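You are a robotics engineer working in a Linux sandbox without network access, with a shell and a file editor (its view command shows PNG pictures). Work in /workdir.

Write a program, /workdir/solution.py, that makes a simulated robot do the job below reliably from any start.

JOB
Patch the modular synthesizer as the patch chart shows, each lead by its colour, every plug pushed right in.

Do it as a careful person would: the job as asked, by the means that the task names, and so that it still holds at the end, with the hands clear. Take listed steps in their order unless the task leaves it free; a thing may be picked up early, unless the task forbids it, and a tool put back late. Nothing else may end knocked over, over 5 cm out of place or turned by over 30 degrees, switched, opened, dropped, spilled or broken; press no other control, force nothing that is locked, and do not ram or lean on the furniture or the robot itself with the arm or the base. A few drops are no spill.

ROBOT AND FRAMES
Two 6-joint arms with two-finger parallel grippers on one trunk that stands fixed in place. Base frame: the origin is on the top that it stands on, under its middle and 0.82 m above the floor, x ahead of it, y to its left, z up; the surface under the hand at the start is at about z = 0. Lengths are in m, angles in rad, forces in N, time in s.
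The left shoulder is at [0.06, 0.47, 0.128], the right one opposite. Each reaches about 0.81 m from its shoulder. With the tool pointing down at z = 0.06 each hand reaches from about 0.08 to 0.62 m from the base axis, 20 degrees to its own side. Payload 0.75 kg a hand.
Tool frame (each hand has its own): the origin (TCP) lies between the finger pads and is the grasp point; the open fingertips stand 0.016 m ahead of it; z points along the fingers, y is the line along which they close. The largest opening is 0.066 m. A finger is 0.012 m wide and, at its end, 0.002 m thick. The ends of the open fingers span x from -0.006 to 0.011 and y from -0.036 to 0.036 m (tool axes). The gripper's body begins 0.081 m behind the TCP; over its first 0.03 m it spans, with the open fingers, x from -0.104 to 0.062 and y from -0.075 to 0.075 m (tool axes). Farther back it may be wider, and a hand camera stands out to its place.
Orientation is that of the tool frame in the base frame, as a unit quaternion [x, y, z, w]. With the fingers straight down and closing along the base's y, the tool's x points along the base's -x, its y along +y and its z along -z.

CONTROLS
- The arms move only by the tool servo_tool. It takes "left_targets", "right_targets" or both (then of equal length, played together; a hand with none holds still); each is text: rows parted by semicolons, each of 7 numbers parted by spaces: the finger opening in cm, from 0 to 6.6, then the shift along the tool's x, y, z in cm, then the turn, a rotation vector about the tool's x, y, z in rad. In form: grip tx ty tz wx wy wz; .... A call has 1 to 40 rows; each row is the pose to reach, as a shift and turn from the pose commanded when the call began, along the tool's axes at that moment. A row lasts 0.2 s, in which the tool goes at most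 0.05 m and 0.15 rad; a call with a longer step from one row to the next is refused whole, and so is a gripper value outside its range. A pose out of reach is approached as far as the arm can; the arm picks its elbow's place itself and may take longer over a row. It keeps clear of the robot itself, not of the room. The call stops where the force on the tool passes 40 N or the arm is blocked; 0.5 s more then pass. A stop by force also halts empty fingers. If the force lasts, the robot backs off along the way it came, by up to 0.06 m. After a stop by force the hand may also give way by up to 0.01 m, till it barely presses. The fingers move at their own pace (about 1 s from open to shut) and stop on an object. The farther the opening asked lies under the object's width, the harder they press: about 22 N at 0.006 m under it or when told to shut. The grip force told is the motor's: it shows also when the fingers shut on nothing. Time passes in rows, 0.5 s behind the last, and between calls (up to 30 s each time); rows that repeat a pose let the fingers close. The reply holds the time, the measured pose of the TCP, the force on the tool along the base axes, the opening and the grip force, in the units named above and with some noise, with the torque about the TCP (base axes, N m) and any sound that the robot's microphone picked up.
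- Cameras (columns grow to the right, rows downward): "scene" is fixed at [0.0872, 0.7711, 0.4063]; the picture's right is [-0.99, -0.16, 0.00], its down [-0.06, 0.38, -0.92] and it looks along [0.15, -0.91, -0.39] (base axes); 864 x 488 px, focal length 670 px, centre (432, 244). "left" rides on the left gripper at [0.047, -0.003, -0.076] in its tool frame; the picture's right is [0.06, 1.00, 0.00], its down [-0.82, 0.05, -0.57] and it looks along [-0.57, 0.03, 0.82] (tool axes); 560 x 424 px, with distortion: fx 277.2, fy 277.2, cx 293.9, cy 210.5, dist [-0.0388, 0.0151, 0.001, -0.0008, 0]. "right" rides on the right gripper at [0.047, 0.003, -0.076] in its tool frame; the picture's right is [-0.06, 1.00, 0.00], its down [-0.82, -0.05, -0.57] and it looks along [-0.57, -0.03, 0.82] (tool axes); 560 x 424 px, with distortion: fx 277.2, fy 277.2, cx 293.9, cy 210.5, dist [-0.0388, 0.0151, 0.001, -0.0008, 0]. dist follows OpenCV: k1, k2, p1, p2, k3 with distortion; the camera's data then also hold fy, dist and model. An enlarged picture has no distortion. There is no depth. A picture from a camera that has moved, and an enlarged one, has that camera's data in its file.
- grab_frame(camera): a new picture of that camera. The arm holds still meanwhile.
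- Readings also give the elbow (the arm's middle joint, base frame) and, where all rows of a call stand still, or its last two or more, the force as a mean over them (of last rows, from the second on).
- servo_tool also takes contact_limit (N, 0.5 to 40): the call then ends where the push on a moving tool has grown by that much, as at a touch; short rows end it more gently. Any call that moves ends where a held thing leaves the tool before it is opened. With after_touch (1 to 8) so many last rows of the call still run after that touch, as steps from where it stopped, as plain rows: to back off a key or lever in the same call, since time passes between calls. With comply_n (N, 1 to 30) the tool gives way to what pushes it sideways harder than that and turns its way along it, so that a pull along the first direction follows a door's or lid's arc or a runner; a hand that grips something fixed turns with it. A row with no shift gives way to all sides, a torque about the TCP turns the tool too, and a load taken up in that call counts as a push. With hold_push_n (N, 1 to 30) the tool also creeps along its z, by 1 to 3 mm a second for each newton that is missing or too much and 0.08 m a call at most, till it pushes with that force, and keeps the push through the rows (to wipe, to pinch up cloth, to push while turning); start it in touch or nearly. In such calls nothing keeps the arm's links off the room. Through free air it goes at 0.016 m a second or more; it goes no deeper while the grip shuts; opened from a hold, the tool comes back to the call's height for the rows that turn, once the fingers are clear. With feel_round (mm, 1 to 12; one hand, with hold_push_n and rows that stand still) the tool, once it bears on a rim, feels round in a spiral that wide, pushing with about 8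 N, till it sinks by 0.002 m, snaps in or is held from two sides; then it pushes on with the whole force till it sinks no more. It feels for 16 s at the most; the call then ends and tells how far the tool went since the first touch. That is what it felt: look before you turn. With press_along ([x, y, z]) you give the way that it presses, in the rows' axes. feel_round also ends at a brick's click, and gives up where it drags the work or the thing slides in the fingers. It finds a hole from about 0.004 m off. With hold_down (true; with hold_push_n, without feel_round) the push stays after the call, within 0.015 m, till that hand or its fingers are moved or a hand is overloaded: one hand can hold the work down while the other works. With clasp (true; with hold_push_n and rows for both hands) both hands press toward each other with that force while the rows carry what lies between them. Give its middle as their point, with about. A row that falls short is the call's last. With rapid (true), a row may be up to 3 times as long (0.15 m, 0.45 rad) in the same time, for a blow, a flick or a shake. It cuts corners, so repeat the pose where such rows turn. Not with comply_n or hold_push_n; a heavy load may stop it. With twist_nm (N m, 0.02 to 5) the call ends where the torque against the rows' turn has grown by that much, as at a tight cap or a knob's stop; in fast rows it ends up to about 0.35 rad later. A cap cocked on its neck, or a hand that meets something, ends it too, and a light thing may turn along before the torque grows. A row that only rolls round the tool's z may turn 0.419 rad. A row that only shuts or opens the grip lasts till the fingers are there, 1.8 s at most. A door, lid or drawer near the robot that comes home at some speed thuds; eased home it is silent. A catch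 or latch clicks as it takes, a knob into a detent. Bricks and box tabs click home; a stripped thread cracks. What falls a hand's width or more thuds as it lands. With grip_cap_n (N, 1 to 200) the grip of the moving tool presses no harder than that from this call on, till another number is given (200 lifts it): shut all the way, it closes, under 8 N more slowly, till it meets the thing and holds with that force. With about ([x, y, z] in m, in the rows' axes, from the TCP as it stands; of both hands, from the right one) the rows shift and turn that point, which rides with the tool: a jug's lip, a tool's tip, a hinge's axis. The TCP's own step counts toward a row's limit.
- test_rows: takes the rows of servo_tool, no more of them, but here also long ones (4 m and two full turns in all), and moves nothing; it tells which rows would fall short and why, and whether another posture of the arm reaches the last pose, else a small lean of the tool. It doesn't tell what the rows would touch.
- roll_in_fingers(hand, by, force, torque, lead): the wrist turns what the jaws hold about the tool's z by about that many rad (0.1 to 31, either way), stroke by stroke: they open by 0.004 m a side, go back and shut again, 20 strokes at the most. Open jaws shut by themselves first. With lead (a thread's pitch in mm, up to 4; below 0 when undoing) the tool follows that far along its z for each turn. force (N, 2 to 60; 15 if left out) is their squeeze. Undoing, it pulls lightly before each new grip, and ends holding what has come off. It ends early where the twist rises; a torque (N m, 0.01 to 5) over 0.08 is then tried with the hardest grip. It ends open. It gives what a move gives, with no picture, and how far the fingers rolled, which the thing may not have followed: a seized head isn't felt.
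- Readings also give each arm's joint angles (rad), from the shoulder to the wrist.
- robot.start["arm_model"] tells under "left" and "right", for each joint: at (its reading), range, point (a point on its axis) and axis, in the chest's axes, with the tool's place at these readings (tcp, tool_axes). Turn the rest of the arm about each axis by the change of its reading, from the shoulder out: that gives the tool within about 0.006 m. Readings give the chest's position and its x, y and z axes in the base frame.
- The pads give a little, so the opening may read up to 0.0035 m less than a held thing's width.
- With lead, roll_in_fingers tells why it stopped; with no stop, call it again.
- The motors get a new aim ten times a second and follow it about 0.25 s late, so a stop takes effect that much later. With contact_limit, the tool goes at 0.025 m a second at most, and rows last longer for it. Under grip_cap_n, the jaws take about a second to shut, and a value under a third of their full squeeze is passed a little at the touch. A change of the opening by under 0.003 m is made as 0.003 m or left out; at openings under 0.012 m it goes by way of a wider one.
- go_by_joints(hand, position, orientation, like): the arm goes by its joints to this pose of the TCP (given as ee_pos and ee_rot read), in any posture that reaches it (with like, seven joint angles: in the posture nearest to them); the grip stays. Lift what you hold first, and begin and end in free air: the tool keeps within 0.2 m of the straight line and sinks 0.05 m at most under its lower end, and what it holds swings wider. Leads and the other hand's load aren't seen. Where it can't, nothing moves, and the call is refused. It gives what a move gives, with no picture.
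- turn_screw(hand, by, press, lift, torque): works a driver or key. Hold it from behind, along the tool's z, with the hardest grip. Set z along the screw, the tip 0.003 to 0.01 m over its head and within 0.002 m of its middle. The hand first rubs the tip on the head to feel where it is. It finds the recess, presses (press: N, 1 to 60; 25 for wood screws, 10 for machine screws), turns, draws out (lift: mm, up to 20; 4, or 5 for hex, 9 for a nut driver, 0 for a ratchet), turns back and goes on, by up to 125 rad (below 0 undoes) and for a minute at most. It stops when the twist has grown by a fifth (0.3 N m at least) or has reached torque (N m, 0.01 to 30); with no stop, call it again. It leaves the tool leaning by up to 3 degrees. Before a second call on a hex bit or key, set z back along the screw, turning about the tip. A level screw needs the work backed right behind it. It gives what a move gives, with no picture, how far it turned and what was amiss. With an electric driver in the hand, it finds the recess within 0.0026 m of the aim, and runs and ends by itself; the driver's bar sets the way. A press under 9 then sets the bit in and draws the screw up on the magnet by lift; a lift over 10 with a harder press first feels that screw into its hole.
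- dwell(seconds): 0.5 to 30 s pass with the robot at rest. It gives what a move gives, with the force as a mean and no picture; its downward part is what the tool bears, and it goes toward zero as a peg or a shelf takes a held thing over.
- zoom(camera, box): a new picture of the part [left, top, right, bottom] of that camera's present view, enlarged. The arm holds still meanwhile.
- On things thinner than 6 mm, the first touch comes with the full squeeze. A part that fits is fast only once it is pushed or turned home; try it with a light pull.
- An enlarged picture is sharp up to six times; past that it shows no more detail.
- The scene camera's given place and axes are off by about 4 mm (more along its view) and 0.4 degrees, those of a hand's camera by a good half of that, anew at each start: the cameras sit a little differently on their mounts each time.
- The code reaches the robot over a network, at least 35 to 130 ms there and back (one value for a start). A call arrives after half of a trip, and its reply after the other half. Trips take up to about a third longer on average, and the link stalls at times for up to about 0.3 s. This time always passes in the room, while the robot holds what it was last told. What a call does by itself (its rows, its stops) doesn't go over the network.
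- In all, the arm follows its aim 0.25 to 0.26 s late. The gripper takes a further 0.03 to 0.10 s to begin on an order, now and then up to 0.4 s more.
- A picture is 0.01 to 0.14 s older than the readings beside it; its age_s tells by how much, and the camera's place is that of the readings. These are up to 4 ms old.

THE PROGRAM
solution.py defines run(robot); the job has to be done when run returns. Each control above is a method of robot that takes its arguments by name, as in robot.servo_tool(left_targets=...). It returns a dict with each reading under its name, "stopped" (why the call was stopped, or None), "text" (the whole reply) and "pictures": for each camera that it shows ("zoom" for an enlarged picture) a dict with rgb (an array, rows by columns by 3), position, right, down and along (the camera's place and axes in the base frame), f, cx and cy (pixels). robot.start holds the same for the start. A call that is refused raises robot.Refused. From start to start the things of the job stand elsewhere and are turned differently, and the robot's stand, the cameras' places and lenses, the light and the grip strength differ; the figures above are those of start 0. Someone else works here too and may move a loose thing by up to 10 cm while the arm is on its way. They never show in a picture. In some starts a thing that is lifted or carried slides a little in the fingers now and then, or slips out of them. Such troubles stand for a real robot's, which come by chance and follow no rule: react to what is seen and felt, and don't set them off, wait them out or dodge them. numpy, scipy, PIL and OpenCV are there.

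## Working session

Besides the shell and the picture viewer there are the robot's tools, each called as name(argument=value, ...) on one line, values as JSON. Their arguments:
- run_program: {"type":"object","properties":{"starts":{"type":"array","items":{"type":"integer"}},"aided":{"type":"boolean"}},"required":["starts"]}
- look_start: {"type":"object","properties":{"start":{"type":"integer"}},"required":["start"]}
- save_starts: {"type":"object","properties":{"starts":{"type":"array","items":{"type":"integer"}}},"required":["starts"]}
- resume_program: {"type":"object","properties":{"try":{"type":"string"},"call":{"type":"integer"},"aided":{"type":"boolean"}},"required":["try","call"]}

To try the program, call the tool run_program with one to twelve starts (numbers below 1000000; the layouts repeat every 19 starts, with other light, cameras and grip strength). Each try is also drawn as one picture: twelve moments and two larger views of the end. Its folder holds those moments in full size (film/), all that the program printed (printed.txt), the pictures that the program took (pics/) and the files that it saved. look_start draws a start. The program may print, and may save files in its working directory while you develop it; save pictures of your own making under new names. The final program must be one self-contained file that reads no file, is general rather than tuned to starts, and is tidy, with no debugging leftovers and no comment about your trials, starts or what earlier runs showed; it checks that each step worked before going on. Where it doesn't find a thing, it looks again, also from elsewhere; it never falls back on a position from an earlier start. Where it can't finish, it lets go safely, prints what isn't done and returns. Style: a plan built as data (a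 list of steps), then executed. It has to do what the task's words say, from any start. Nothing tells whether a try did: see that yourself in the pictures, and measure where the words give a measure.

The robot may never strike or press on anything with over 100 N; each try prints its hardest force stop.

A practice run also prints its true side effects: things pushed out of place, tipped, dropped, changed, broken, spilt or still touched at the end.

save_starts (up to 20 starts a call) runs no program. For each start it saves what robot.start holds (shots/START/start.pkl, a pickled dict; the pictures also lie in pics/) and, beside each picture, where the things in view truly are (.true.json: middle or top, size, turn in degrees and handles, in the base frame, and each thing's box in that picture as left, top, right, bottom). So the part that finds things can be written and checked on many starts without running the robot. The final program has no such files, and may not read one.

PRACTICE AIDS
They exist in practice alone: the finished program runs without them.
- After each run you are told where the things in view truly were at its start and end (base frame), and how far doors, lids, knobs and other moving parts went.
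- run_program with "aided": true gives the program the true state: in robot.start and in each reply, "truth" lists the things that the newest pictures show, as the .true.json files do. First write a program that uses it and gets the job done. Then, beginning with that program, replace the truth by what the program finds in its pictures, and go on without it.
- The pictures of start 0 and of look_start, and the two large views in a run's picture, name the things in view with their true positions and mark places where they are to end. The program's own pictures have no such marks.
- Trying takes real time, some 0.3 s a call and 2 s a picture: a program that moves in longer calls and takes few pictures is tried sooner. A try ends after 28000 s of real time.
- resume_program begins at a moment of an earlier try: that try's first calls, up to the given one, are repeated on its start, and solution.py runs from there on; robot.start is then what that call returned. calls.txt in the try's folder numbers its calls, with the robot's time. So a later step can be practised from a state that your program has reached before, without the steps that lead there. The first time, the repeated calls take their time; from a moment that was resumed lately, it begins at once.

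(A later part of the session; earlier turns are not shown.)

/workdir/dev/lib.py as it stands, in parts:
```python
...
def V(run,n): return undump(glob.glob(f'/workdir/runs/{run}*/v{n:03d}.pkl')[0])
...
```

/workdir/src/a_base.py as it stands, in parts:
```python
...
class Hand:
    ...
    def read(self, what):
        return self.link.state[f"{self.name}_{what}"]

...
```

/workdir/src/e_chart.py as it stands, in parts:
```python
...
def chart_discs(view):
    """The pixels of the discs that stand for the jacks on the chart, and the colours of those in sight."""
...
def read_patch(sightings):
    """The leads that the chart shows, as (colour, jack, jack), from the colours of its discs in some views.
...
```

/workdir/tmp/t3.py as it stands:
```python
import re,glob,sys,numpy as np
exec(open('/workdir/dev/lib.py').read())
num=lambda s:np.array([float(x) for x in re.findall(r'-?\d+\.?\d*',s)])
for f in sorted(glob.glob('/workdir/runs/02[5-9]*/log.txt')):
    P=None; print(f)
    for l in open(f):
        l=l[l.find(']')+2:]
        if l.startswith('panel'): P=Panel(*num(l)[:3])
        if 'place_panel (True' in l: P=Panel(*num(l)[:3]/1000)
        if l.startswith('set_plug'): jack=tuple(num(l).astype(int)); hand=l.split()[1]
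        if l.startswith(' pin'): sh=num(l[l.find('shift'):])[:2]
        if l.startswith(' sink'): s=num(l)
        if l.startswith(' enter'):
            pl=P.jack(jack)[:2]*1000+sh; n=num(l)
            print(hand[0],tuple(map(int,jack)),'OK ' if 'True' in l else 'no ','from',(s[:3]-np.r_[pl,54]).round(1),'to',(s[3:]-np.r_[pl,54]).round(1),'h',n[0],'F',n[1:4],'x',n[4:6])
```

```bash
cd /workdir; cat src/d_plug.py src/d_plug2.py src/e_chart.py
```

```text
# ---------------------------------------------------------------- seeing plugs

# A plug's pose is a pair: the middle of its shoulder, where the pin leaves the barrel, and the
# way its pin points.
PIN, BARREL, RELIEF, PIN_RADIUS, BARREL_RADIUS = 0.0137, 0.024, 0.0095, 0.00175, 0.005
FLANK = np.r_[np.c_[np.linspace(0.001, 0.022, 15), np.full(15, BARREL_RADIUS)],
              np.c_[np.linspace(0.0255, 0.0325, 6), np.linspace(0.0037, 0.0029, 6)]]
RIMS = [(0.0, BARREL_RADIUS, (0.1, 0.3, 0.45, 0.55, 0.65, 0.75, 0.85), 1),
        (BARREL, 0.0047, (0.9,), -1), (BARREL + RELIEF, 0.0028, (0.8,), -1)]


def middle_of(plug):
    return plug[0] - plug[1] * BARREL / 2


def to_world(pose, plug):
    return pose[0] + apply(pose[1], plug[0]), apply(pose[1], plug[1])


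def to_tool(pose, plug):
    return (plug[0] - pose[0]) @ pose[1], plug[1] @ pose[1]


def chroma(rgb, white):
    """Colours as complex numbers: the angle is the hue and the length the saturation."""
    balanced = rgb / white * white.mean()
    arrow = balanced @ np.exp(2j * np.pi * np.arange(3) / 3)
    top = balanced.max(-1)
    return arrow / (np.abs(arrow) + 1e-6) * (top - balanced.min(-1)) / (top + 4)


def is_warm(colour):
    """Whether a colour is among the reds and yellows, whose hues lie close together."""
    return -0.3 < np.angle(colour) < 1.2


def likeness(view, colour):
    """How much each pixel has of a colour: about 1 on a lead of that colour."""
    if not hasattr(view, "chroma"):
        smooth = cv2.GaussianBlur(view.rgb.astype(np.float32), (0, 0), 0.8)
        view.chroma, view.light = chroma(smooth, view.white), (smooth / view.white).max(2).astype(np.float32)
    ratio = view.chroma / colour
    tolerance = 0.2 if is_warm(colour) else 0.4 + 1.5 * beyond(0.35, view.light)
    return (np.minimum(np.abs(ratio), 1.1) * np.exp(-(np.angle(ratio) / tolerance) ** 4)).astype(np.float32)


def outline(plug, eye, flanks=FLANK, rims=RIMS):
    """Points on the outline of a plug as seen from `eye`, and the outward ways."""
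    shoulder, axis = plug
    sight = unit(shoulder - eye)
    side, ahead, slant = unit(np.cross(axis, sight)), unit(axis - (axis @ sight) * sight), axis @ sight
    bulge = np.cross(side, axis) * np.sign(np.cross(side, axis) @ ahead + 1e-9)
    points = [shoulder - flanks[:, :1] * axis + sign * flanks[:, 1:] * side for sign in (1, -1)]
    ways = [np.tile(sign * side, (len(flanks), 1)) for sign in (1, -1)]
    for back, radius, sines, sign in rims:
        sin = np.r_[sines, np.negative(sines)][:, None]
        cos = sign * np.sqrt(1 - sin ** 2)
        points.append(shoulder - back * axis + radius * (sin * side + cos * bulge))
        ways.append(sin * abs(slant) * side + cos * ahead)
    points, ways = np.vstack(points), np.vstack(ways)
    rays = unit(points - eye)
    return points, unit(ways - np.sum(ways * rays, 1, keepdims=True) * rays)


def pin_outline(plug, eye):
    """The same for the pin, as far as the barrel doesn't hide it."""
    slant = min(plug[1] @ unit(plug[0] - eye), 0.87)
    first = 0.001 + BARREL_RADIUS * max(slant, 0.0) / np.sqrt(1 - slant ** 2)
    flanks = np.c_[-np.linspace(first, PIN - 0.002, 9), np.full(9, PIN_RADIUS)]
    return outline(plug, eye, flanks, [(-PIN, 0.0008, (0.1, 0.3, 0.5), 1)])


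def in_sight(view, points):
    """Which points lie in the picture and behind no part of either hand."""
    back = unit(view.place - points)
    seen = view.shows(view.project(points), 2)
    for pose, opening in view.hands:
        seen &= ~gripper(opening).blocks(into(pose, points + 0.001 * back), into(pose, view.place - 0.025 * back))
    return seen


def edges(view, image, points, ways, reach, either=False):
    """How far outward of each point the image falls off (or changes `either` way), and how clearly."""
    if len(points) == 0:
        return np.zeros(0), np.zeros(0)
    steps = np.linspace(-reach, reach, 41)
    profile = ndimage.gaussian_filter1d(view.sample(image, points[:, None] + steps[:, None] * ways[:, None]), 1.5, axis=1)
    slope = np.gradient(profile, axis=1)
    fall = np.abs(slope) if either else np.maximum(-slope, 0)
    peak = np.argmax((np.sqrt(fall) if either else fall) * np.exp(-(steps / reach) ** 2), axis=1)
    near = np.abs(steps - steps[peak, None]) <= max(reach / 4, 0.0003)
    return (fall * near) @ steps / (np.sum(fall * near, 1) + 1e-9), np.abs(np.sum(slope * near, 1))


def fit_plug(views, colour, guess, doubt=(0.004, 0.004, 0.15), reach=0.003, pin=False):
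    """Fit a plug's outline to the views, from a guess whose place, height and way are off by about `doubt`.

    Returns the pose as the first view places it and, for each view, the shares of the outline in
    sight that were found: of the coloured part, of its rims and, if asked for, of the pin.  The
    other cameras may be a little out of place.
    """
    count, size = len(views), 6 + 4 * len(views)
    parts = [(i, outline, likeness(view, colour)) for i, view in enumerate(views)]
    if pin:
        parts += [(i, pin_outline, 4 * np.log(cv2.GaussianBlur(view.grey(), (0, 0), 1.0) + 10)) for i, view in enumerate(views)]
    plug, slack = guess, np.zeros((count, 4))
    spread = np.r_[np.repeat(doubt, (2, 1, 3)), [1e-5, 1e-5, 1e-5, 0.0002], np.tile([0.0004, 0.0004, 0.0004, 0.0002], count - 1)]
    for reach in (reach, reach, 0.6 * reach, 0.0012, 0.0008, 0.0008):
        centre, rows, found = middle_of(plug), [], []
        for k, (i, shape, image) in enumerate(parts):
            points, ways = shape(plug, views[i].place)
            seen = in_sight(views[i], points)
            if shape is pin_outline:
                seen &= views[i].sample(np.abs(views[i].chroma), (points + 0.001 * ways)[None])[0] < 0.4
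            points, ways = points[seen], ways[seen]
            rows.append(np.zeros((len(points), size)))
            rows[-1][:, :6] = np.c_[ways, np.cross(points - centre, ways)]
            rows[-1][:, 6 + 4 * i:10 + 4 * i] = np.c_[ways, np.full(len(ways), shape is outline)]
            miss, clarity = edges(views[i], image, points + slack[i, :3], ways, reach, shape is pin_outline)
            found.append([miss + ways @ slack[i, :3], clarity, np.full(len(ways), k), np.flatnonzero(seen) >= 2 * len(FLANK)])
        rows, (misses, clarity, part, on_rim) = np.vstack(rows), np.hstack(found)
        back = np.r_[middle_of(guess) - centre, np.cross(plug[1], guess[1]), np.zeros(size - 6)]
        weight = clear = (clarity > 0.2) * 1.0
        for scale in (reach / 2, reach / 4, reach / 6):
            info = rows.T @ (rows * weight[:, None]) / scale ** 2 + np.diag(spread ** -2.0)
            x = np.linalg.solve(info, rows.T @ (misses * weight) / scale ** 2 + back / spread ** 2)
            weight = clear / (1 + ((rows @ x - misses) / scale) ** 2) ** 2
        axis, slack = turn(x[3:6]) @ plug[1], x[6:].reshape(-1, 4)
        plug = centre + x[:3] + axis * BARREL / 2, axis
    good = clear * (np.abs(rows @ x - misses) < 0.0003)

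    def shares(first, among, least):
        return np.array([good[among & (part == k)].sum() / max(np.sum(among & (part == k)), least)
                         for k in range(first, first + count)])

    return plug, (shares(0, True, 20), shares(0, on_rim > 0, 10), shares(count, True, 20))


# Places on and beside a plug, as (behind the shoulder, aside), and what their colour counts for it.
PATTERN = np.array([(0.001 * back, 0.001 * side, weight) for backs, sides, weight in (
    ((2, 7, 12, 17, 22), (-3.3, 3.3), 0.07), ((12, 27, 31, 36), (0,), 0.075),
    ((2, 7, 12, 17, 22), (-7.5, 7.5), -0.06), ((29, 34), (-5.8, 5.8), -0.06), ((-5, -9), (-2.5, 0, 2.5), -0.07))
    for back in backs for side in sides])


def plug_scores(views, images, middles, axes):
    """How well the two best views show plugs at these poses: up to 1."""
    scores = []
    for view, image in zip(views, images):
        sides = unit(np.cross(axes, middles - view.place))
        points = (middles[:, None] + (BARREL / 2 - PATTERN[:, :1]) * axes[:, None] + PATTERN[:, 1:2] * sides[:, None])
        scores.append(view.sample(image, points) @ PATTERN[:, 2])
    second, first = np.sort(scores, 0)[-2:]
    return 0.7 * second + 0.3 * first


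def search_plugs(views, colour, near, within, least=0.7):
    """The poses at which two or more views show a plug of this colour near a point, best first."""
    rng, images, found = np.random.default_rng(0), [likeness(view, colour) for view in views], []
    ways = unit(rng.normal(size=(150, 3)) * [1, 1, 0.7])
    for view, image in zip(views, images):
        radius = BARREL_RADIUS * view.focal[0] / norm(near - view.place)
        thick = cv2.GaussianBlur(image, (0, 0), 0.9 * radius)
        peaks = np.argwhere((thick == ndimage.maximum_filter(thick, int(3 * radius) + 1)) & (thick > 0.36))
        for v, u in sorted(peaks, key=lambda peak: -thick[tuple(peak)])[:6]:
            line = view.place + np.arange(0.06, 0.6, 0.003)[:, None] * view.rays([[u, v]])
            line = line[(line[:, 2] > 0.002) & (norm(line - near) < within)]
            if len(line):
                line = line[np.sort([w.sample(i, line[None])[0] for w, i in zip(views, images)], 0)[-2] > 0.3][:200]
            if len(line) == 0:
                continue
            middles, axes = np.repeat(line, len(ways), 0), np.tile(ways, (len(line), 1))
            for size in (1.0, 0.6, 0.35, 0.2, 0.0):
                scores = plug_scores(views, images, middles, axes)
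                best = np.repeat(np.argsort(-scores)[:20], 40)
                middles = middles[best] + size * rng.normal(0, 0.003, (len(best), 3))
                axes = unit(axes[best] + size * rng.normal(0, 0.25, (len(best), 3)))
            found.append((scores.max(), (middles[0] + axes[0] * BARREL / 2, axes[0])))
    plugs = []
    for score, plug in sorted(found, key=lambda item: -item[0]):
        if score > least and all(norm(middle_of(plug) - middle_of(other)) > 0.011 for other in plugs):
            plugs.append(plug)
    return plugs


def measure_plug(views, colour, guess):
    """The exact pose of a plug that is about at `guess`; None if the views don't show one there."""
    def refined(start):
        plug, shares = fit_plug(views, colour, fit_plug(views, colour, start, reach=0.004)[0])
        return plug, np.sort(shares[0])[-2:]

    plug, found = refined(guess)
    if found[0] < 0.55:
        for other, shares in map(refined, search_plugs(views, colour, middle_of(guess), 0.03, 0.55)[:2]):
            if shares[0] > 0.5 and shares.sum() > max(found.sum() + 0.2, 1.25):
                plug, found = other, shares
    return plug if found[0] > 0.25 and found[1] > 0.5 else None


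def measure_pin(views, colour, guess):
    """The exact pose of a held plug whose pin stands out against the panel, and whether it is sure.

    The first view is the holder's own, which leaves the plug's distance and slant in doubt.
    """
    sight, tip = unit(guess[0] - views[0].place), guess[0] + PIN * guess[1]
    side, fits = unit(np.cross(guess[1], sight)), []
    for depth, tilt in itertools.product((0.0, -0.002, 0.002), (0.0, -0.1, 0.1)):
        axis = spin(side, tilt) @ guess[1]
        fits.append(fit_plug(views, colour, (tip + depth * sight - PIN * axis, axis), (0.003, 0.003, 0.1), 0.0015, pin=True))
    plug, (barrel, _, pin) = max(fits, key=lambda fit: np.sum(fit[1][0] + fit[1][2]))
    return plug, np.sum((pin > 0.65) & (barrel > 0.4)) >= 2


def measure_seat(views, colour, place):
    """How far a plug stands out of the jack at `place`; None if no view shows that.

    Only views from the side count, and only if they show the rim, which a cord under it would hide.
    """
    heights = []
    for view in views:
        fits = [fit_plug([view], colour, (place + z * UP, -UP), (0.0002, 0.003, 0.02), 0.0015)
                for z in np.arange(0, 0.014, 0.0025) if unit(view.place - place)[2] < 0.92]
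        plug, (whole, rims, _) = max(fits, key=lambda fit: fit[1][0] + fit[1][1], default=(None, (0, 0, 0)))
        if whole > 0.5 and rims > 0.7:
            heights.append(plug[0][2] - place[2])
    return max(np.mean(heights), max(heights) - 0.001) if heights else None


# ---------------------------------------------------------------- seeing cords

# A cord is a row of points, STEP apart, from the top of one plug to that of the other.
CORD, STEP = 0.3, 0.006


def top_of(plug, further=0.0):
    return plug[0] - plug[1] * (BARREL + RELIEF + further)


def arch(plug, other):
    """A guess at the cord between two plugs."""
    s = np.linspace(0, 1, round(CORD / STEP) + 1)[:, None]
    for reach in np.arange(0.02, 0.25, 0.01):
        cord = ((1 - s) ** 3 * top_of(plug) + 3 * (1 - s) ** 2 * s * top_of(plug, reach)
                + 3 * (1 - s) * s ** 2 * top_of(other, reach) + s ** 3 * top_of(other))
        if norm(np.diff(cord, axis=0)).sum() > CORD - 0.01:
            break
    return cord


def tint(rgb):
    return rgb @ np.exp(2j * np.pi * np.arange(3) / 3) / (rgb.max(-1) + 0.04)


def strands(view, colour):
    """The log odds, for each pixel, that a cord of this colour lies there over the pixels around it."""
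    if not hasattr(view, "ground"):
        view.tint = tint(cv2.GaussianBlur(view.rgb.astype(np.float32), (0, 0), 0.7) / view.white)
        view.ground = tint(cv2.medianBlur(view.rgb, 25) / view.white)
        pixels = np.mgrid[2:view.size[0]:4, 2:view.size[1]:4].T
        free = in_sight(view, view.place + 0.3 * view.rays(pixels)).reshape(pixels.shape[:2])
        view.free = cv2.resize(free.astype(np.float32), view.rgb.shape[1::-1]) > 0.9
    share = (view.tint - view.ground) / (0.8 * colour - view.ground + 1e-6)
    tolerance = 0.33 if is_warm(colour) else 0.6
    share = np.clip(share.real, 0, 1) * np.exp(-(np.angle(share) / tolerance) ** 4) * (np.abs(colour - view.ground) > 0.2)
    covered = 0.12 * (np.abs(view.tint - view.ground) > 0.3)
    return (view.free * np.log((0.1 + cv2.GaussianBlur(np.maximum(share, covered), (0, 0), 1.0)) / 0.4)).astype(np.float32)


def trace_cord(views, colour, plug, other=None, length=CORD):
    """Follow a cord from a plug, up to the other one if that is known.

    Returns the cord, and how well the views bear it out: above 0 if at all.
    """
    rng, images, count = np.random.default_rng(0), [strands(view, colour) for view in views], round(length / STEP)
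    paths, ways, scores = top_of(plug)[None, None], -plug[1][None], np.zeros(1)
    for i in range(count):
        parents = np.repeat(np.arange(len(paths)), 16000 // len(paths))
        turned = unit(ways[parents] + rng.normal(0, 0.3, (len(parents), 3)) * rng.uniform(0.4, 1.5, (len(parents), 1)))
        points = paths[parents, -1] + STEP * turned
        gains = sum(view.sample(image, points[None])[0] for view, image in zip(views, images)) / len(views)
        totals = scores[parents] + gains - 1.5 * (1 - dot(turned, ways[parents])) - 300 * beyond(0.0, points[:, 2])
        if other is not None:
            left = STEP * (count - 1 - i)
            totals -= 100 * beyond(norm(points - top_of(other, min(left, 0.01))), beyond(left, 0.01) + 0.004)
        order = np.argsort(-totals)
        cells = np.floor(np.c_[points / 0.005, turned / 0.6][order]) @ 200.0 ** np.arange(6)
        keep = order[np.sort(np.unique(cells, return_index=True)[1])[:1000]]
        paths, ways = np.concatenate([paths[parents[keep]], points[keep, None]], 1), turned[keep]
        scores = totals[keep] - 0.8 * np.any(norm(paths[:, :-4] - paths[:, -1:]) < 0.0045, axis=1)
    return paths[np.argmax(scores)], scores.max() / count


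# ---------------------------------------------------------------- the chart

HUES = {"red": 0, "orange": 25, "yellow": 52, "green": 130, "cyan": 185, "blue": 225, "purple": 280, "pink": 330}


def name_of(colour):
    return min(HUES, key=lambda name: abs(wrap(np.angle(colour) - np.radians(HUES[name]))))


def chart_discs(view):
    """The pixels of the discs that stand for the jacks on the chart, and the colours of those in sight."""
    paper = cv2.GaussianBlur((view.rgb / view.white).min(2).astype(np.float32), (0, 0), 0.8)

    def around(radius):
        shifts = radius * np.exp(1j * np.arange(16) * np.pi / 8)
        return np.array([cv2.warpAffine(paper, np.array([[1, 0, s.real], [0, 1, s.imag]]), paper.shape[::-1])
                         for s in shifts])

    score = np.max([1 - around(0.55 * r).max(0) / (np.sort(around(1.5 * r), 0)[4] + 0.05) for r in (3.5, 4.5, 6, 8)], 0)
    score = cv2.GaussianBlur(score, (0, 0), 1.0)
    pixels = np.argwhere((score == ndimage.maximum_filter(score, 11)) & (score > 0.3))[:, ::-1].astype(float)
    right, down = view.axes[:, :2].T @ -Y, view.axes[:, :2].T @ -unit([0.5, 0, 1])

    def is_basis(a, b):
        return 20 < norm(a) < 90 and 0.4 < norm(b) / norm(a) < 1 and min(unit(a) @ unit(right), unit(b) @ unit(down)) > 0.8

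    found = find_grid(pixels, is_basis) if len(pixels) >= 15 else {}
    if len(found) < 15:
        return {}, {}
    mapping = cv2.findHomography(np.array(list(found), float), pixels[list(found.values())])[0]
    discs = dict(zip(JACKS, cv2.perspectiveTransform(np.array([list(JACKS)], float), mapping)[0]))
    smooth = cv2.GaussianBlur(view.rgb.astype(np.float32), (0, 0), 1.0)
    return discs, {jack: chroma(cv2.getRectSubPix(smooth, (1, 1), tuple(discs[jack]))[0, 0], view.white) for jack in found}


def read_patch(sightings):
    """The leads that the chart shows, as (colour, jack, jack), from the colours of its discs in some views.

    None unless two views agree on each disc, and the coloured discs pair up.
    """
    colours = {}
    for jack in JACKS:
        seen = [sighting[jack] for sighting in sightings if jack in sighting]
        alike = [(a, b) for a, b in itertools.combinations(seen, 2) if abs(a - b) < 0.2]
        if not alike:
            return None
        colours[jack] = np.mean(alike)
    jacks = sorted(jack for jack in colours if abs(colours[jack]) > 0.3)
    partner = {a: min((b for b in jacks if b != a), key=lambda b: abs(np.angle(colours[a] / colours[b])), default=None)
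               for a in jacks}
    if not jacks or any(partner.get(b) != a or abs(np.angle(colours[a] / colours[b])) > 0.2 for a, b in partner.items()):
        return None
    return [((colours[a] + colours[b]) / 2, a, b) for a, b in partner.items() if a < b]


def nearest_point(places, rays, guess):
    """The point nearest to some lines; the guess settles what they leave open."""
    across = np.eye(3) - np.einsum("ni,nj->nij", rays, rays)
    return guess + np.linalg.solve(across.sum(0) + 1e-3 * np.eye(3), apply(across, places - guess).sum(0))


def chart_corners(readings, middle):
    """The corners of a box round the chart, from its discs as seen in several views."""
    places = [view.place for view, _ in readings]
    discs = np.array([nearest_point(places, [view.rays([pixels[jack]])[0] for view, pixels in readings], middle)
                      for jack in JACKS])
    across, down, _ = np.linalg.lstsq(np.c_[np.array(list(JACKS)), np.ones(len(JACKS))], discs, rcond=None)[0]
    back = unit(np.cross(across, down))
    return discs.mean(0) + box((-3.8, 3.8), (-4.2, 5.0), (-0.003, 0.08)) @ np.array([across, down, back])
```

```bash
cd /workdir; cat src/f_room.py
```

```text
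# ---------------------------------------------------------------- holds

# A hold is a plug's pose in the tool frame.  The plug lies across the middle of the pads.
PAD, FINGERTIP = np.array([0.0033, 0.0, 0.0115]), np.array([0.0037, 0.0, 0.016])
ON_PIN, ON_BARREL, ON_REAR = -0.0085, 0.013, 0.018
UPRIGHT = 0.44
ON_CORD, AJAR, WIDE = 0.0018, 0.024, 0.066
Grasp = collections.namedtuple("Grasp", "cost hand plug hold pose opening")


def hold_at(slant, behind):
    """The plug slanted from the fingers' way towards the camera, gripped so far behind its shoulder."""
    axis = spin(Y, slant) @ UP
    return PAD + axis * np.asarray(behind)[..., None], axis


def slant_and_behind(hold):
    return np.arctan2(hold[1][0], hold[1][2]), (hold[0] - PAD) @ hold[1]


def is_upright(hold):
    """Whether a plug held so can be pushed home."""
    slant, behind = slant_and_behind(hold)
    return 0.15 < slant < 0.88 and 0.0075 < behind < 0.022


def next_holds(hold):
    """The holds in which the other hand may take a plug, with their costs."""
    if slant_and_behind(hold)[1] < 0.0:
        return [(hold_at(UPRIGHT, ON_BARREL), 0.0), (hold_at(0.6, ON_BARREL), 0.8), (hold_at(UPRIGHT, ON_REAR), 0.8)]
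    return [(hold_at(slant, ON_PIN), cost) for slant, cost in ((np.pi / 2, 0.3), (-np.pi / 2, 0.0), (-2.1, 0.1))]


def frame_of(axis, aside):
    y = unit(aside - dot(aside, axis)[..., None] * axis)
    return np.stack([np.cross(y, axis), y, axis], -1)


def grasp_pose(plug, hold, roll):
    """The tool's pose that holds a plug so; at rolls of 0 and pi the fingers close level."""
    rot = frame_of(plug[1], np.cross(UP, plug[1]) + 1e-6 * Y) @ spin(UP, roll) @ undo(frame_of(hold[1], Y))
    return plug[0] - apply(rot, hold[0]), rot


def aim(plug, hold, rot, slack=0.0):
    """The pose nearest to the axes `rot` that holds a plug so, to within an angle of `slack`."""
    for _ in range(2):
        error = np.cross(rot @ hold[1], plug[1])
        rot = turn(unit(error) * beyond(norm(error), slack)) @ rot
    behind = slant_and_behind(hold)[1]
    return plug[0] - plug[1] * behind - rot @ (hold[0] - hold[1] * behind), rot


def backed(pose, way):
    return pose[0] - way * pose[1][..., 2], pose[1]


def raised(pose, heights):
    return pose[0] + np.asarray(heights)[..., None] * UP, pose[1]


def along_plug(plug, backs=(0.001, 0.006, 0.012, 0.018, 0.023, 0.03)):
    return plug[0] - np.array(backs)[:, None] * plug[1]


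# ---------------------------------------------------------------- planning

def cheapest(costs, extra, tries=150):
    """The index with the least cost plus extra cost, and that sum.

    The extra cost is slow to reckon; `extra` is told the bound from which on it no longer matters.
    """
    best, least = None, np.inf
    for i in np.argsort(np.nan_to_num(costs, nan=np.inf))[:tries]:
        if not costs[i] < least:
            break
        total = costs[i] + extra(i, least - costs[i])
        if total < least:
            best, least = i, total
    return best, least


def unless(condition):
    return np.where(condition, 0.0, np.inf)


def strain(hand, q):
    """The cost of a posture: near to the arm's limits, twisted, far from the present one, or like one that failed."""
    room = hand.chain.room(q)
    return (unless(room > 0.08) + 3 * beyond(0.35, room) + 0.5 * beyond(np.abs(q[..., 3]), 1.5)
            + 0.06 * np.abs(q - hand.joints()).sum(-1) + sum(3 * beyond(0.5, norm(q - other)) for other in hand.balked))


def hand_gap(hand, q, opening, other):
    """How far a hand stays from the other one, given as its posture and opening."""
    pose, other_pose = hand.chain.true_pose(q), hand.other.chain.true_pose(other[0])
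    arm, other_arm = hand.chain.forearm(q), hand.other.chain.forearm(other[0])
    return np.min([gripper(opening).gap(pose, gripper(other[1]), other_pose),
                   gripper(opening).distance(into(pose, other_arm)).min(-1) - 0.045,
                   gripper(other[1]).distance(into(other_pose, arm)).min(-1) - 0.045,
                   norm(arm[..., None, :] - other_arm).min((-1, -2)) - 0.09], 0)


def brush(pose, opening, cords, margin):
    """How near a hand comes to cords: 0 beyond the margin, 1 at a finger's touch, 3 where it may hook one."""
    points = into(pose, cords)
    nearness = beyond(1.0, gripper(opening).distance(points) / margin) ** 2
    return np.max(nearness * np.where(points[..., 2] < -0.06, 3.0, 1.0), axis=-1, initial=0.0)


def nuisance(points, places):
    """How far points of cords reach into the room that a hand needs to set plugs at these places."""
    needed = np.interp(points[..., 2], (0.09, 0.125, 0.16), (0.028, 0.05, 0.1))
    return np.maximum(beyond(needed, norm(points[..., None, :2] - places[:, :2]).min(-1)), beyond(points[..., 2], 0.125))


def looking(along=-UP, unlike=(), apart=0.5, steepest=1.0):
    """The cost of lines of sight that are to run about `along`, and `apart` from those in the list `unlike`."""
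    return lambda sights: 2 * (1 - sights @ along) + 40 * beyond(-sights[:, 2], steepest) + sum(
        5 * beyond(apart, np.arccos(np.minimum(np.abs(sights @ sight), 1))) for sight in unlike)


class Room:
    """What the hands keep clear of: the mat, boxes, balls (place and radius), cords and the robot itself.

    `far_end` is the other plug of the lead in hand, and `tethered` tells whether that is in a jack.
    """

    def __init__(self, shoulders):
        self.rng = np.random.default_rng(0)
        self.robot = np.array([[0, 0, z, 0.07] for z in np.arange(0, 0.6, 0.04)]
                              + [[x, y, z, 0.093] for x, y, _ in shoulders for z in (0, 0.04, 0.08, 0.12)])
        self.boxes, self.balls = Body([box((0.1, 0.6), (-0.3, 0.2), (0, 0.07))]), self.robot
        self.cords, self.far_end, self.tethered = np.zeros((0, 3)), None, False

    def furnish(self, panel, chart=None, jacks=(), cords=()):
        """Set up the synthesizer, the chart's corners, plugs in these jacks, and cords."""
        case = panel.world(box(HALF_CASE[0] * np.array([-1, 1]), HALF_CASE[1] * np.array([-1, 1]), (-PANEL_Z, 0)))
        self.boxes = Body([case] + ([] if chart is None else [chart]))
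        plugs = [np.r_[panel.jack(jack) + z * UP, 0.0055] for jack in jacks for z in np.arange(0.004, 0.04, 0.007)]
        self.balls = np.vstack([self.robot, np.c_[case, np.zeros(8)], np.c_[panel.world(KNOBS), np.full(6, 0.009)], *plugs])
        self.cords = np.vstack([np.zeros((0, 3)), *cords])

    def cords_for(self, hand):
        """The cords at rest, and that of a plug in the other hand."""
        other = hand.other
        if other.hold is None:
            return self.cords
        return np.vstack([self.cords, arch(to_world(other.pose(), other.hold), self.far_end)[6:]])

    def stretch(self, plug):
        """How far a plug has drawn its cord out from a jack; it is taut at about 0.24."""
        return self.tethered * norm(top_of(plug, 0.03) - top_of(self.far_end, 0.03))

    def free_space(self, points):
        """How far points are from the boxes and balls."""
        return np.minimum(self.boxes.distance(points), (norm(points[..., None, :] - self.balls[:, :3]) - self.balls[:, 3]).min(-1))

    def gap(self, hand, q, opening, floor=MAT_Z):
        """How far a hand stays from everything hard."""
        pose, body = hand.chain.true_pose(q), gripper(opening)
        points = out_of(pose, body.points)
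        return np.min([points[..., 2].min(-1) - floor, self.boxes.distance(points).min(-1),
                       self.boxes.distance(hand.chain.forearm(q)).min(-1) - 0.045,
                       body.distance(into(pose, hand.chain.upper_arm(q))).min(-1) - 0.05,
                       (body.distance(into(pose, self.balls[:, :3])) - self.balls[:, 3]).min(-1)], 0)

    def hidden(self, view, points, cords):
        """The share of some points that a view doesn't show."""
        rays = unit(view.place - points)
        seen = in_sight(view, points) & ~self.boxes.blocks(points + 0.004 * rays, view.place)
        balls = np.vstack([self.balls, np.c_[cords, np.full(len(cords), 0.003)]])
        ahead = balls[:, :3] @ rays.T - dot(points, rays)
        passes = cdist(balls[:, :3], points, "sqeuclidean") - ahead ** 2 < (balls[:, 3:] + 0.002) ** 2
        passes &= (ahead > 0.0) & (ahead < norm(view.place - points)) & (cdist(balls[:, :2], points[:, :2]) > 0.008)
        return 1 - np.mean(seen & ~passes.any(0))

    def paths(self, hand, goal):
        """Paths of postures to `goal`: direct, straight up and down at the ends, and by ways round."""
        chain, start, rng = hand.chain, hand.joints(), self.rng

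        def shaft(q):
            postures = chain.true_joints(*raised(chain.true_pose(q), np.arange(0.03, 0.4, 0.03)))
            return postures[np.cumprod(chain.room(postures) > 0.02) > 0], chain.true_pose(q)[0][2]

        def way(first, vias, last):
            return [*up[:int(beyond(first, start_z) / 0.03)], *vias, *down[:int(beyond(last, goal_z) / 0.03)][::-1]]

        (up, start_z), (down, goal_z), (middle, rot) = shaft(start), shaft(goal), chain.true_pose((start + goal) / 2)
        vias = chain.true_joints(middle + rng.normal([0, 0.1 * chain.shoulder[1], 0.05], 0.07, (60, 3)), rot)
        options = [way(z, [], z) for z in np.arange(0.06, 0.37, 0.03)]
        options += [way(rng.uniform(0.1, 0.35), [via] * int(chain.room(via) > 0.02), rng.uniform(0.1, 0.35)) for via in vias]
        return [np.vstack([np.linspace(a, b, int(np.abs((b - a) * [2, 2, 2, 1, 1, 0.9]).max() / 0.12) + 2)[1:]
                           for a, b in zip([start] + vias, vias + [goal])]) for vias in options]

    def route(self, hand, goal):
        """A clear path of postures to `goal`; None if none is found."""
        chain, start, other = hand.chain, hand.joints(), (hand.other.joints(), hand.other.opening())
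        opening, ends = max(hand.opening(), round(hand.grip, 3)), chain.true_pose(np.array([start, goal]))
        paths, cords = self.paths(hand, goal), self.cords_for(hand)
        high = 0.24 if len(cords) and hand.hold is None else 0.16

        def gaps(q):
            return np.minimum(self.gap(hand, q, opening), hand_gap(hand, q, opening, other))

        def stretch(pose):
            return 0.0 if hand.hold is None else self.stretch(to_world(pose, hand.hold)).max()

        def extra(i, bound):
            p, rot = pose = chain.true_pose(paths[i])
            steps = np.diff(np.vstack([ends[0][0], p]), axis=0)
            aside = norm(steps[:, :2]) + 0.07 * norm(np.diff(np.vstack([ends[1][:1], rot]), axis=0).reshape(-1, 9))
            cost = (150 * brush(pose, opening, cords, 0.03) @ (aside + 0.15 * np.abs(steps[:, 2]))
                    + 100 * aside @ beyond(high, p[:, 2]) + 100 * beyond(stretch(pose), 0.19))
            if cost > bound or stretch(pose) > max(0.225, stretch(ends) + 0.004):
                return np.inf
            gap = gaps(paths[i])
            wanted = np.minimum(0.035 if hand.hold else 0.02, np.minimum(
                at_start + 0.2 * norm(p - ends[0][0]), at_goal + 0.2 * norm(p - ends[0][1]))) - 0.003
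            return cost + 300 * beyond(wanted, gap).sum() + unless(np.all(gap > np.minimum(0.3 * wanted, wanted)))

        at_start, at_goal = gaps(np.array([start, goal]))
        best = cheapest(np.array([0.02 * len(path) for path in paths]), extra)[0] if at_goal >= 0 else None
        return None if best is None else paths[best]

    def viewpoint(self, hand, points, distances, wish, other=None):
        """A posture from which a hand sees some points, and its cost; `wish` gives that of the lines of sight.

        `other` gives the postures that the other hand will take meanwhile, and its opening.
        """
        n, rng, cords = 6000, self.rng, self.cords_for(hand)
        rot = tool_axes(rng.uniform(-np.pi, np.pi, n), rng.uniform(-1.1, 1.1, n), rng.uniform(-0.7, 0.7, n))
        sights = apply(rot, unit(rng.uniform([-0.7, -0.05, 1], [-0.1, 0.05, 1], (n, 3))))
        ranges = rng.uniform(*distances, n)
        p = points.mean(0) - sights * ranges[:, None] - rot @ hand.mount[0]
        q = hand.chain.true_joints(p, rot)
        costs = strain(hand, q) + wish(sights) + 4 * (ranges - distances[0])
        busy = hand.other.hold is not None
        postures, width = other or (np.array([hand.other.joints() if busy else hand.other.parked]), hand.other.opening())

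        def extra(i, bound):
            near = brush(raised((p[i], rot[i]), (0.0, 0.04)), WIDE, cords, 0.05).max()
            cost = 8 * near + 8 * self.hidden(hand.imagine(q[i], WIDE, (postures[0], width)), points, cords)
            return cost + unless(cost < bound and near < 0.8 and self.gap(hand, q[i], WIDE) > 0.03
                                 and hand_gap(hand.other, postures, width, (q[i], WIDE)).min() > 0.03)

        best, cost = cheapest(costs, extra, 400)
        return (None, np.inf) if best is None else (q[best], cost)

    def plan_setting(self, hand, hold, place, toward):
        """The pose at which a hand has a plug home at `place`, with its cord going off `toward` a point."""
        p, rot = grasp_pose((place, -UP), hold, np.arange(72) * np.pi / 36)
        q, above = hand.chain.true_joints(p, rot), hand.chain.true_joints(p + 0.07 * UP, rot)
        out = hand.chain.true_joints(*backed((p, rot), 0.05))
        costs = (np.max([strain(hand, posture) for posture in (q, above, out)], 0)
                 + 0.4 * unit(rot[:, :2, 0]) @ unit((toward - place)[:2]) + 0.4)

        def extra(i, _):
            gap = self.gap(hand, np.array([q[i], out[i], (q[i] + above[i]) / 2]), 0.019).min()
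            view = hand.imagine(hand.chain.true_joints(p[i] + 0.02 * UP, rot[i]), 0.009, (hand.other.parked, WIDE))
            hidden = self.hidden(view, along_plug((place, -UP), np.linspace(0, 0.035, 8)), self.cords)
            near = brush(raised((p[i], rot[i]), np.arange(0, 0.13, 0.02)), 0.012, self.cords, 0.015).sum()
            return unless(gap > 0.0005) + 150 * beyond(0.006, gap) + 0.35 * near + 2 * hidden

        best, cost = cheapest(costs, extra)
        return (None, np.inf) if best is None else ((p[best], rot[best]), cost)

    def reaching_in(self, pose, opening, cords):
        """What it costs in cords touched to come down, go in along the fingers and shut them."""
        way = np.vstack([backed(pose, np.array([[0.0], [0.02]]))[0], raised(backed(pose, 0.04), np.arange(0, 0.1, 0.03))[0]])
        return 0.5 * brush((way, pose[1]), opening, cords, 0.012).sum() + 2 * brush(pose, 0.004, cords, 0.004)

    def plan_grasp(self, hand, plug, setting_costs):
        """How a hand best takes a loose plug, given what it costs each hand to set it; None if it can't.

        A plug taken by its pin is set by the other hand, and one taken by its barrel by the same.
        """
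        holds = [(slant, behind) for slant in np.r_[UPRIGHT, 0.62, np.radians(np.r_[-90:-44:15, 60:91:15])]
                 for behind in (ON_BARREL, ON_REAR)] + [(np.radians(slant), ON_PIN) for slant in (-135, -120, -105, -90, -75, 90, 105)]
        slant, behind, roll, shallow, narrow = np.array([(*hold, *rest) for hold in holds for rest in itertools.product(
            np.arange(24) * np.pi / 12, (0.0, 0.002), (0, 1))]).T
        opening = np.where(narrow, np.where(behind == ON_PIN, 0.009, 0.015), AJAR)
        shoulder, axis = hold_at(slant, behind)
        shoulder = shoulder + shallow[:, None] * UP
        p, rot = grasp_pose(plug, (shoulder, axis), roll)
        q, before = hand.chain.true_joints(p, rot), hand.chain.true_joints(*backed((p, rot), 0.05))
        floor = min(MAT_Z, (plug[0] + PIN * plug[1])[2], middle_of(plug)[2] - 0.004)
        lowest = (p + rot @ FINGERTIP)[:, 2] - np.abs(rot[:, 2, 0]) * 0.005 - np.abs(rot[:, 2, 1]) * (opening / 2 + 0.001)
        upright = np.abs(slant - 0.5) < 0.2
        later = np.where(behind == ON_PIN, setting_costs[hand.other.name] + 0.8, setting_costs[hand.name] + 1.3 * ~upright)
        costs = (np.maximum(strain(hand, q), strain(hand, before)) + later + 0.3 * (behind == ON_REAR)
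                 + unless(rot[:, 2, 2] < -0.3) + 1.5 * (1 + rot[:, 2, 2]) + 2 * np.abs(rot[:, 2, 1]) + np.abs(np.cos(slant)) * ~upright
                 + unless(lowest > floor - 0.0035) + 400 * beyond(floor - 0.001, lowest) + 250 * shallow + 0.6 * narrow)
        cords = self.cords[norm(self.cords - top_of(plug, 0.005)) > 0.022]

        def extra(i, _):
            gap = self.gap(hand, np.array([q[i], (q[i] + before[i]) / 2, before[i]]), opening[i], floor - 0.007).min()
            return np.inf if gap < -0.0025 else 600 * beyond(0.003, gap) + self.reaching_in((p[i], rot[i]), opening[i], cords)

        i, cost = cheapest(costs, extra, 1200)
        if i is None:
            return None
        lift = beyond(floor - 0.0005, lowest[i])
        return Grasp(cost, hand, plug, (shoulder[i] - lift * UP @ rot[i] * [1, 0, 1], axis[i]), raised((p[i], rot[i]), lift), opening[i])

    def meetings(self, giver):
        """The ways in which the other hand can take the plug: hold, pose in the giver's frame, cost."""
        taker, ways, rest = giver.other, [], (np.zeros(3), np.eye(3))
        body, points = gripper(AJAR), along_plug(giver.hold)
        for hold, cost in next_holds(giver.hold):
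            p, rot = grasp_pose(giver.hold, hold, np.arange(24) * np.pi / 12)
            gaps = np.min([body.gap(backed((p, rot), a), body, backed(rest, b))
                           for a, b in ((0, 0), (0.025, 0), (0, 0.025))], 0)
            for i in np.flatnonzero(gaps > 0.0015):
                before = backed((p[i], rot[i]), 0.03)
                views = [copy.copy(hand.lens) for hand in (giver, taker)]
                for view, hand, pose in zip(views, (giver, taker), (rest, before)):
                    view.place, view.axes = hand.camera_at(*pose)
                    view.hands = [(rest, giver.opening()), (before, AJAR)]
                seen = min(np.mean(in_sight(view, outline(giver.hold, view.place)[0])) for view in views)
                alike = abs(np.prod([unit(points.mean(0) - view.place) for view in views], 0).sum())
                ways.append((hold, (p[i], rot[i]), cost + 250 * beyond(0.006, gaps[i]) + 4 * beyond(0.6, seen)
                             + 5 * beyond(alike, 0.75)))
        return ways

    def plan_meeting(self, giver, target):
        """Where the hands meet on the way to `target`: the giver's posture, and the taker's pose and hold."""
        taker, ways, n, rng = giver.other, self.meetings(giver), 400000, self.rng
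        if not ways:
            return None
        way, far = rng.integers(len(ways), size=n), top_of(self.far_end, 0.03)
        rot = Rotation.from_quat(rng.normal(size=(n, 4))).as_matrix()
        taker_rot = rot @ np.array([pose[1] for _, pose, _ in ways])[way]
        keep = np.maximum(rot[:, 2, 2], taker_rot[:, 2, 2]) < 0.05
        way, rot, taker_rot = way[keep], rot[keep], taker_rot[keep]
        p = rng.uniform([0.15, far[1] - 0.2, 0.12], [0.44, far[1] + 0.2, 0.3], (len(way), 3))
        taker_p = p + apply(rot, np.array([pose[0] for _, pose, _ in ways])[way])
        q, taking = giver.chain.true_joints(p, rot), taker.chain.true_joints(taker_p, taker_rot)
        plug = to_world((p, rot), giver.hold)
        costs = (np.array([cost for _, _, cost in ways])[way] + strain(giver, q) + strain(taker, taking)
                 + 0.06 * np.abs(q - giver.joints()).sum(1) + 0.7 * (2 + rot[:, 2, 2] + taker_rot[:, 2, 2])
                 + 0.4 * (1 + dot(unit(far - top_of(plug, 0.03)), plug[1])) + 2 * norm(p - target) + 3 * norm(p - giver.pose()[0])
                 + 20 * beyond(norm(top_of(plug, 0.03) - far), 0.17) + unless(self.stretch(plug) < 0.2))
        if is_upright(ways[0][0]):
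            costs += 0.6 * (1 - dot(taker_rot[:, :, 0], unit(UP - plug[1] * plug[1][:, 2:])))
        for axes, place in ((rot, p), (taker_rot, taker_p)):
            for part in (PAD, [0, 0.07, -0.085], [0, -0.07, -0.085], [-0.11, 0, -0.11]) if len(self.cords) else ():
                costs += 40 * beyond(0.04, cKDTree(self.cords).query(place + axes @ part, distance_upper_bound=0.04)[0])

        def extra(i, _):
            giving, coming = (backed(pose, np.array([[0.0], [0.06]])) for pose in ((p[i], rot[i]), (taker_p[i], taker_rot[i])))
            after, before = giver.chain.true_joints(*giving), taker.chain.true_joints(*coming)
            if min(giver.chain.room(after).min(), taker.chain.room(before).min()) < 0.05:
                return np.inf
            if min(self.gap(giver, after, AJAR).min(), self.gap(taker, before, AJAR).min()) < 0.03:
                return np.inf
            own = arch((plug[0][i], plug[1][i]), self.far_end)[6:]
            return unless(hand_gap(giver, q[i], AJAR, (taking[i], AJAR)) > 0.0) + sum(
                5 * brush(poses, AJAR, self.cords, 0.045).max() + 0.4 * brush(poses, AJAR, own, 0.015).max() for poses in (giving, coming))

        i, _ = cheapest(costs, extra, 400)
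        return None if i is None else (q[i], (taker_p[i], taker_rot[i]), ways[way[i]][0])

    def plan_laying(self, hand):
        """A posture near by at which the plug in a hand is just over a free spot; None if there is none."""
        n, rng = 6000, self.rng
        rot = tool_axes(rng.uniform(-np.pi, np.pi, n), rng.uniform(-0.9, 0.9, n))
        p = self.far_end[0] * [1, 1, 0] + rng.uniform([-0.2, -0.25, 0.02], [0.2, 0.25, 0.09], (n, 3))
        plug, q = to_world((p, rot), hand.hold), hand.chain.true_joints(p, rot)
        costs = (strain(hand, q) + unless(np.minimum(plug[0] + PIN * plug[1], top_of(plug))[:, 2] > MAT_Z + 0.005)
                 + 20 * middle_of(plug)[:, 2] + 3 * norm(p - hand.pose()[0]) + unless(self.stretch(plug) < 0.21)
                 + 60 * beyond(0.05, self.free_space(p)) + 30 * beyond(0.06, norm(p - self.far_end[0])))

        def extra(i, _):
            clear = self.gap(hand, q[i], AJAR, -0.02) > 0.015 and self.gap(hand, q[i], AJAR) > 0.002
            return self.reaching_in((p[i], rot[i]), AJAR, self.cords) if clear else np.inf

        i, _ = cheapest(costs, extra, 600)
        return None if i is None else q[i]

    def plan_pull(self, hand, cord, pulls):
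        """How a hand best takes a cord and carries it: its cost, the tool's axes and the TCP's path.

        Each of `pulls` is the index of a point of the cord, the path for that point, and a cost.
        """
        grip, others = PAD - 0.004 * UP, self.cords[norm(self.cords[:, None] - cord).min(1) > 1e-6]
        pull, slant, roll = np.array(list(itertools.product(
            range(len(pulls)), np.radians([-130, -110, -90, -70, -50, 50, 70, 90, 110, 130]), np.arange(24) * np.pi / 12))).T
        index, paths, costs = (np.array(column)[pull.astype(int)] for column in zip(*pulls))
        _, rot = grasp_pose((cord[index], unit(cord[index + 1] - cord[index - 1])), (grip, spin(Y, slant) @ UP), roll)
        paths = paths - (rot @ grip)[:, None]
        costs = costs + 2 * (1 + rot[:, 2, 2]) + 0.7 * np.abs(np.cos(slant)) + np.max([
            strain(hand, hand.chain.true_joints(p, rot))
            for p in (backed((paths[:, 0], rot), 0.05)[0], paths[:, 0], paths[:, len(paths[0]) // 2], paths[:, -1])], 0)

        def extra(i, _):
            postures = hand.chain.true_joints(paths[i], rot[i])
            if hand.chain.room(postures).min() < 0.05 or self.gap(hand, postures, AJAR).min() < 0.002:
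                return np.inf
            rest = np.vstack([others, cord[np.abs(np.arange(len(cord)) - index[i]) > 4]])
            return self.reaching_in((paths[i, 0], rot[i]), AJAR, rest) + 0.2 * brush((paths[i], rot[i]), 0.004, others, 0.012).sum()

        i, cost = cheapest(costs, extra, 300)
        return (np.inf, None, None) if i is None else (cost, rot[i], paths[i])

    def plan_parting(self, hand, pose, anchor):
        """The postures by which open fingers rise from a cord.

        The cord springs after them, so they go towards its anchor and turn to point at it: a loop then slips off.
        """
        (p, rot), rises, ways = pose, np.linspace(0.01, 0.13, 13), []
        lean = 0.55 * (anchor - p) * [1, 1, 0] / max(norm((anchor - p)[:2]), 0.11)
        twist = turn_of(aim((p, unit(0.7 * lean - UP)), (PAD, UP), rot)[1] @ rot.T)
        for share in (1.0, 0.5, 0.0):
            turns = spin(unit(twist), share * norm(twist) * np.interp(rises, (0.02, 0.08), (0, 1)))
            q = hand.chain.true_joints(p + rot @ PAD + rises[:, None] * (UP + lean) - turns @ rot @ PAD, turns @ rot)
            clear = hand.chain.room(q) > 0.0
            clear[clear] = self.gap(hand, q[clear], AJAR) > 0.0
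            ways.append(q[np.cumprod(clear) > 0])
        return max(ways, key=len)


def swing(point, target, tops, reaches):
    """A path for a point of a cord: on an arc round the tops of its plugs, and within reach of them."""
    s, middle = np.linspace(0, 1, 13)[:, None], np.mean(tops, 0)
    a, b = point - middle, target - middle
    ways = unit((1 - s) * unit(a) + s * unit(b) + np.sin(np.pi * s) * (0.1 + 0.4 * norm(unit(a) - unit(b))) * UP)
    path = middle + ways * ((1 - s) * norm(a) + s * norm(b))
    for top, reach in list(zip(tops, reaches)) * 3:
        path -= unit(path - top) * beyond(norm(path - top), max(reach, norm(point - top)))[:, None]
    return path
```

```bash
cd /workdir; ls -t dev | head -20; ls runs | tail -30; grep -n "read_chart" -A4 runs/027_start30/log.txt | cut -c1-250 | head; cat dev/pre.py
```

```text
wrap.py
lib.py
e34.py
t3.py
e33.py
build.sh
e32.py
t2.py
sv.py
e31.py
an13.py
an11.py
e30.py
an12.py
p1.py
an10.py
an9.py
cords.py
an8.py
x1.py
019_start4
020_start4
021_start0
021_start2
021_start5
021_start7
022_start2
023_start2
024_start2
025_start24
025_start26
026_start26
027_start22
027_start25
027_start30
027_start31
028_start22
029_start13
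029_start14
029_start8
029_start9
030_start8
031_start8
032_start8
033_start8
034_start15
034_start16
034_start17
034_start18
035_start15
2:[58 96s] read_chart
3-[70 111s] find_leads
4-[76 120s]  search red [22,23] [[265.0,27.0,14.0],[0.0,-1.0,0.1],1.07),[220.0,26.0,12.0],[-0.0,-1.0,-0.1],1.07)]
5-[76 120s]  search yellow [22,23] []
6-[76 120s]  search blue [22,23] [[357.0,27.0,13.0],[0.0,-1.0,-0.0],0.84),[313.0,28.0,14.0],[0.0,-1.0,0.0],0.82)]


import pickle, sys, time, os
np.set_printoptions(precision=4, suppress=True, linewidth=170)
_log=None
def say(*w):
    global _log
    if _log is None: _log=open('log.txt','w')
    print(*w,file=_log,flush=True)
def dump(name,view):
    d={k:v for k,v in view.__dict__.items() if k!='hand'}; d['handname']=view.hand.name if hasattr(view,'hand') else 'scene'
    if hasattr(view,'hand'): d['errors']=view.hand.chain.errors.copy()
    pickle.dump(d,open(name+'.pkl','wb')); cv2.imwrite(name+'.png',view.rgb[:,:,::-1])
def undump(name):
    v=View.__new__(View); v.__dict__.update(pickle.load(open(name,'rb'))); return v
def scene(link,name,point=None,w=100):
    sc=View(link.robot.start['pictures']['scene']) if not hasattr(link,'sc') else link.sc
    if point is None: v=View(link.call('grab_frame',camera='scene')['pictures']['scene'])
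    else:
        u=np.clip(sc.project(np.array(point)),[w,w*.56],[864-w,488-w*.56]); v=View(link.call('zoom',camera='scene',box=[int(x) for x in (u[0]-w,u[1]-w*.56,u[0]+w,u[1]+w*.56)])['pictures']['zoom'])
    dump(name,v); return v
```

```bash
cd /workdir; cat dev/t3.py; cat > tmp/t4.py <<'EOF'
exec(open('/workdir/dev/lib.py').read())
run='027_start30'
S=[]
for n in range(17,24):
    v=V(run,n)
    try: d,c=chart_discs(v)
    except Exception as e: print(n,'err',e); continue
    print(n,v.handname,len(c),v.white)
    if c: S.append(c)
for j in JACKS: print(j,[ (round(abs(s[j]),2),round(np.degrees(np.angle(s[j])))) if j in s else None for s in S], [round(abs(S[0][j]-s[j]),2) for s in S[1:] if j in s and j in S[0]])
print(read_patch(S))
EOF
python3 tmp/t4.py
```

```text
exec(open('/workdir/dev/lib.py').read())
import time,cProfile,pstats
job=offline('024_start2',11); L,R=job.hands
points=patch_of(job.panel.centre+.05*UP,(.11,.18))
def f():
    for h in job.hands:
        t=time.time(); q,c=job.room.viewpoint(h,points,(.32,.42),looking()); t1=time.time(); p=job.room.route(h,q); t2=time.time(); p2=job.room.route(h,h.parked); print(h.name,c,len(p),t1-t,t2-t1,time.time()-t2)
    L.hold=hold_at(-np.pi/2,ON_PIN); job.room.far_end=(job.panel.jack((1,2)),-UP); job.room.tethered=True
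    t=time.time(); m=job.room.plan_meeting(L,job.panel.jack((3,0))); print(L.chain.true_pose(m[0])[0],time.time()-t)
cProfile.run('f()','/tmp/p'); pstats.Stats('/tmp/p').sort_stats('cumtime').print_stats(16)
17 left 0 [174.627  163.8809 135.627 ]
18 right 0 [209.6621 183.2695 144.8154]
19 right 0 [209.6621 183.2695 144.8154]
20 right 18 [209.6621 183.2695 144.8154]
21 left 18 [174.5889 163.8291 135.2532]
22 left 0 [174.5889 163.8291 135.2532]
23 right 0 [209.6621 183.2695 144.8154]
(0, 0) [(np.float64(0.75), 2), (np.float64(0.54), 2)] [np.float64(0.21)]
(0, 1) [(np.float64(0.87), 52), (np.float64(0.85), 52)] [np.float64(0.02)]
(0, 2) [(np.float64(0.08), -128), (np.float64(0.09), -136)] [np.float64(0.02)]
(1, 0) [(np.float64(0.74), 2), (np.float64(0.72), 1)] [np.float64(0.03)]
(1, 1) [(np.float64(0.06), -108), (np.float64(0.1), -139)] [np.float64(0.06)]
(1, 2) [(np.float64(0.75), -135), (np.float64(0.74), -135)] [np.float64(0.01)]
(2, 0) [(np.float64(0.85), 52), (np.float64(0.79), 51)] [np.float64(0.06)]
(2, 1) [(np.float64(0.6), 134), (np.float64(0.58), 135)] [np.float64(0.02)]
(2, 2) [(np.float64(0.07), -127), (np.float64(0.12), -136)] [np.float64(0.05)]
(3, 0) [(np.float64(0.73), -135), (np.float64(0.7), -136)] [np.float64(0.03)]
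(3, 1) [(np.float64(0.62), -91), (np.float64(0.59), -90)] [np.float64(0.03)]
(3, 2) [(np.float64(0.84), 27), (np.float64(0.76), 24)] [np.float64(0.09)]
(4, 0) [(np.float64(0.08), -127), (np.float64(0.14), -141)] [np.float64(0.06)]
(4, 1) [(np.float64(0.62), -91), (np.float64(0.56), -93)] [np.float64(0.06)]
(4, 2) [(np.float64(0.13), -132), (np.float64(0.17), -138)] [np.float64(0.05)]
(5, 0) [(np.float64(0.78), 25), (np.float64(0.68), 21)] [np.float64(0.11)]
(5, 1) [(np.float64(0.59), 137), (np.float64(0.51), 142)] [np.float64(0.09)]
(5, 2) [(np.float64(0.13), -129), (np.float64(0.19), -134)] [np.float64(0.06)]
None
```

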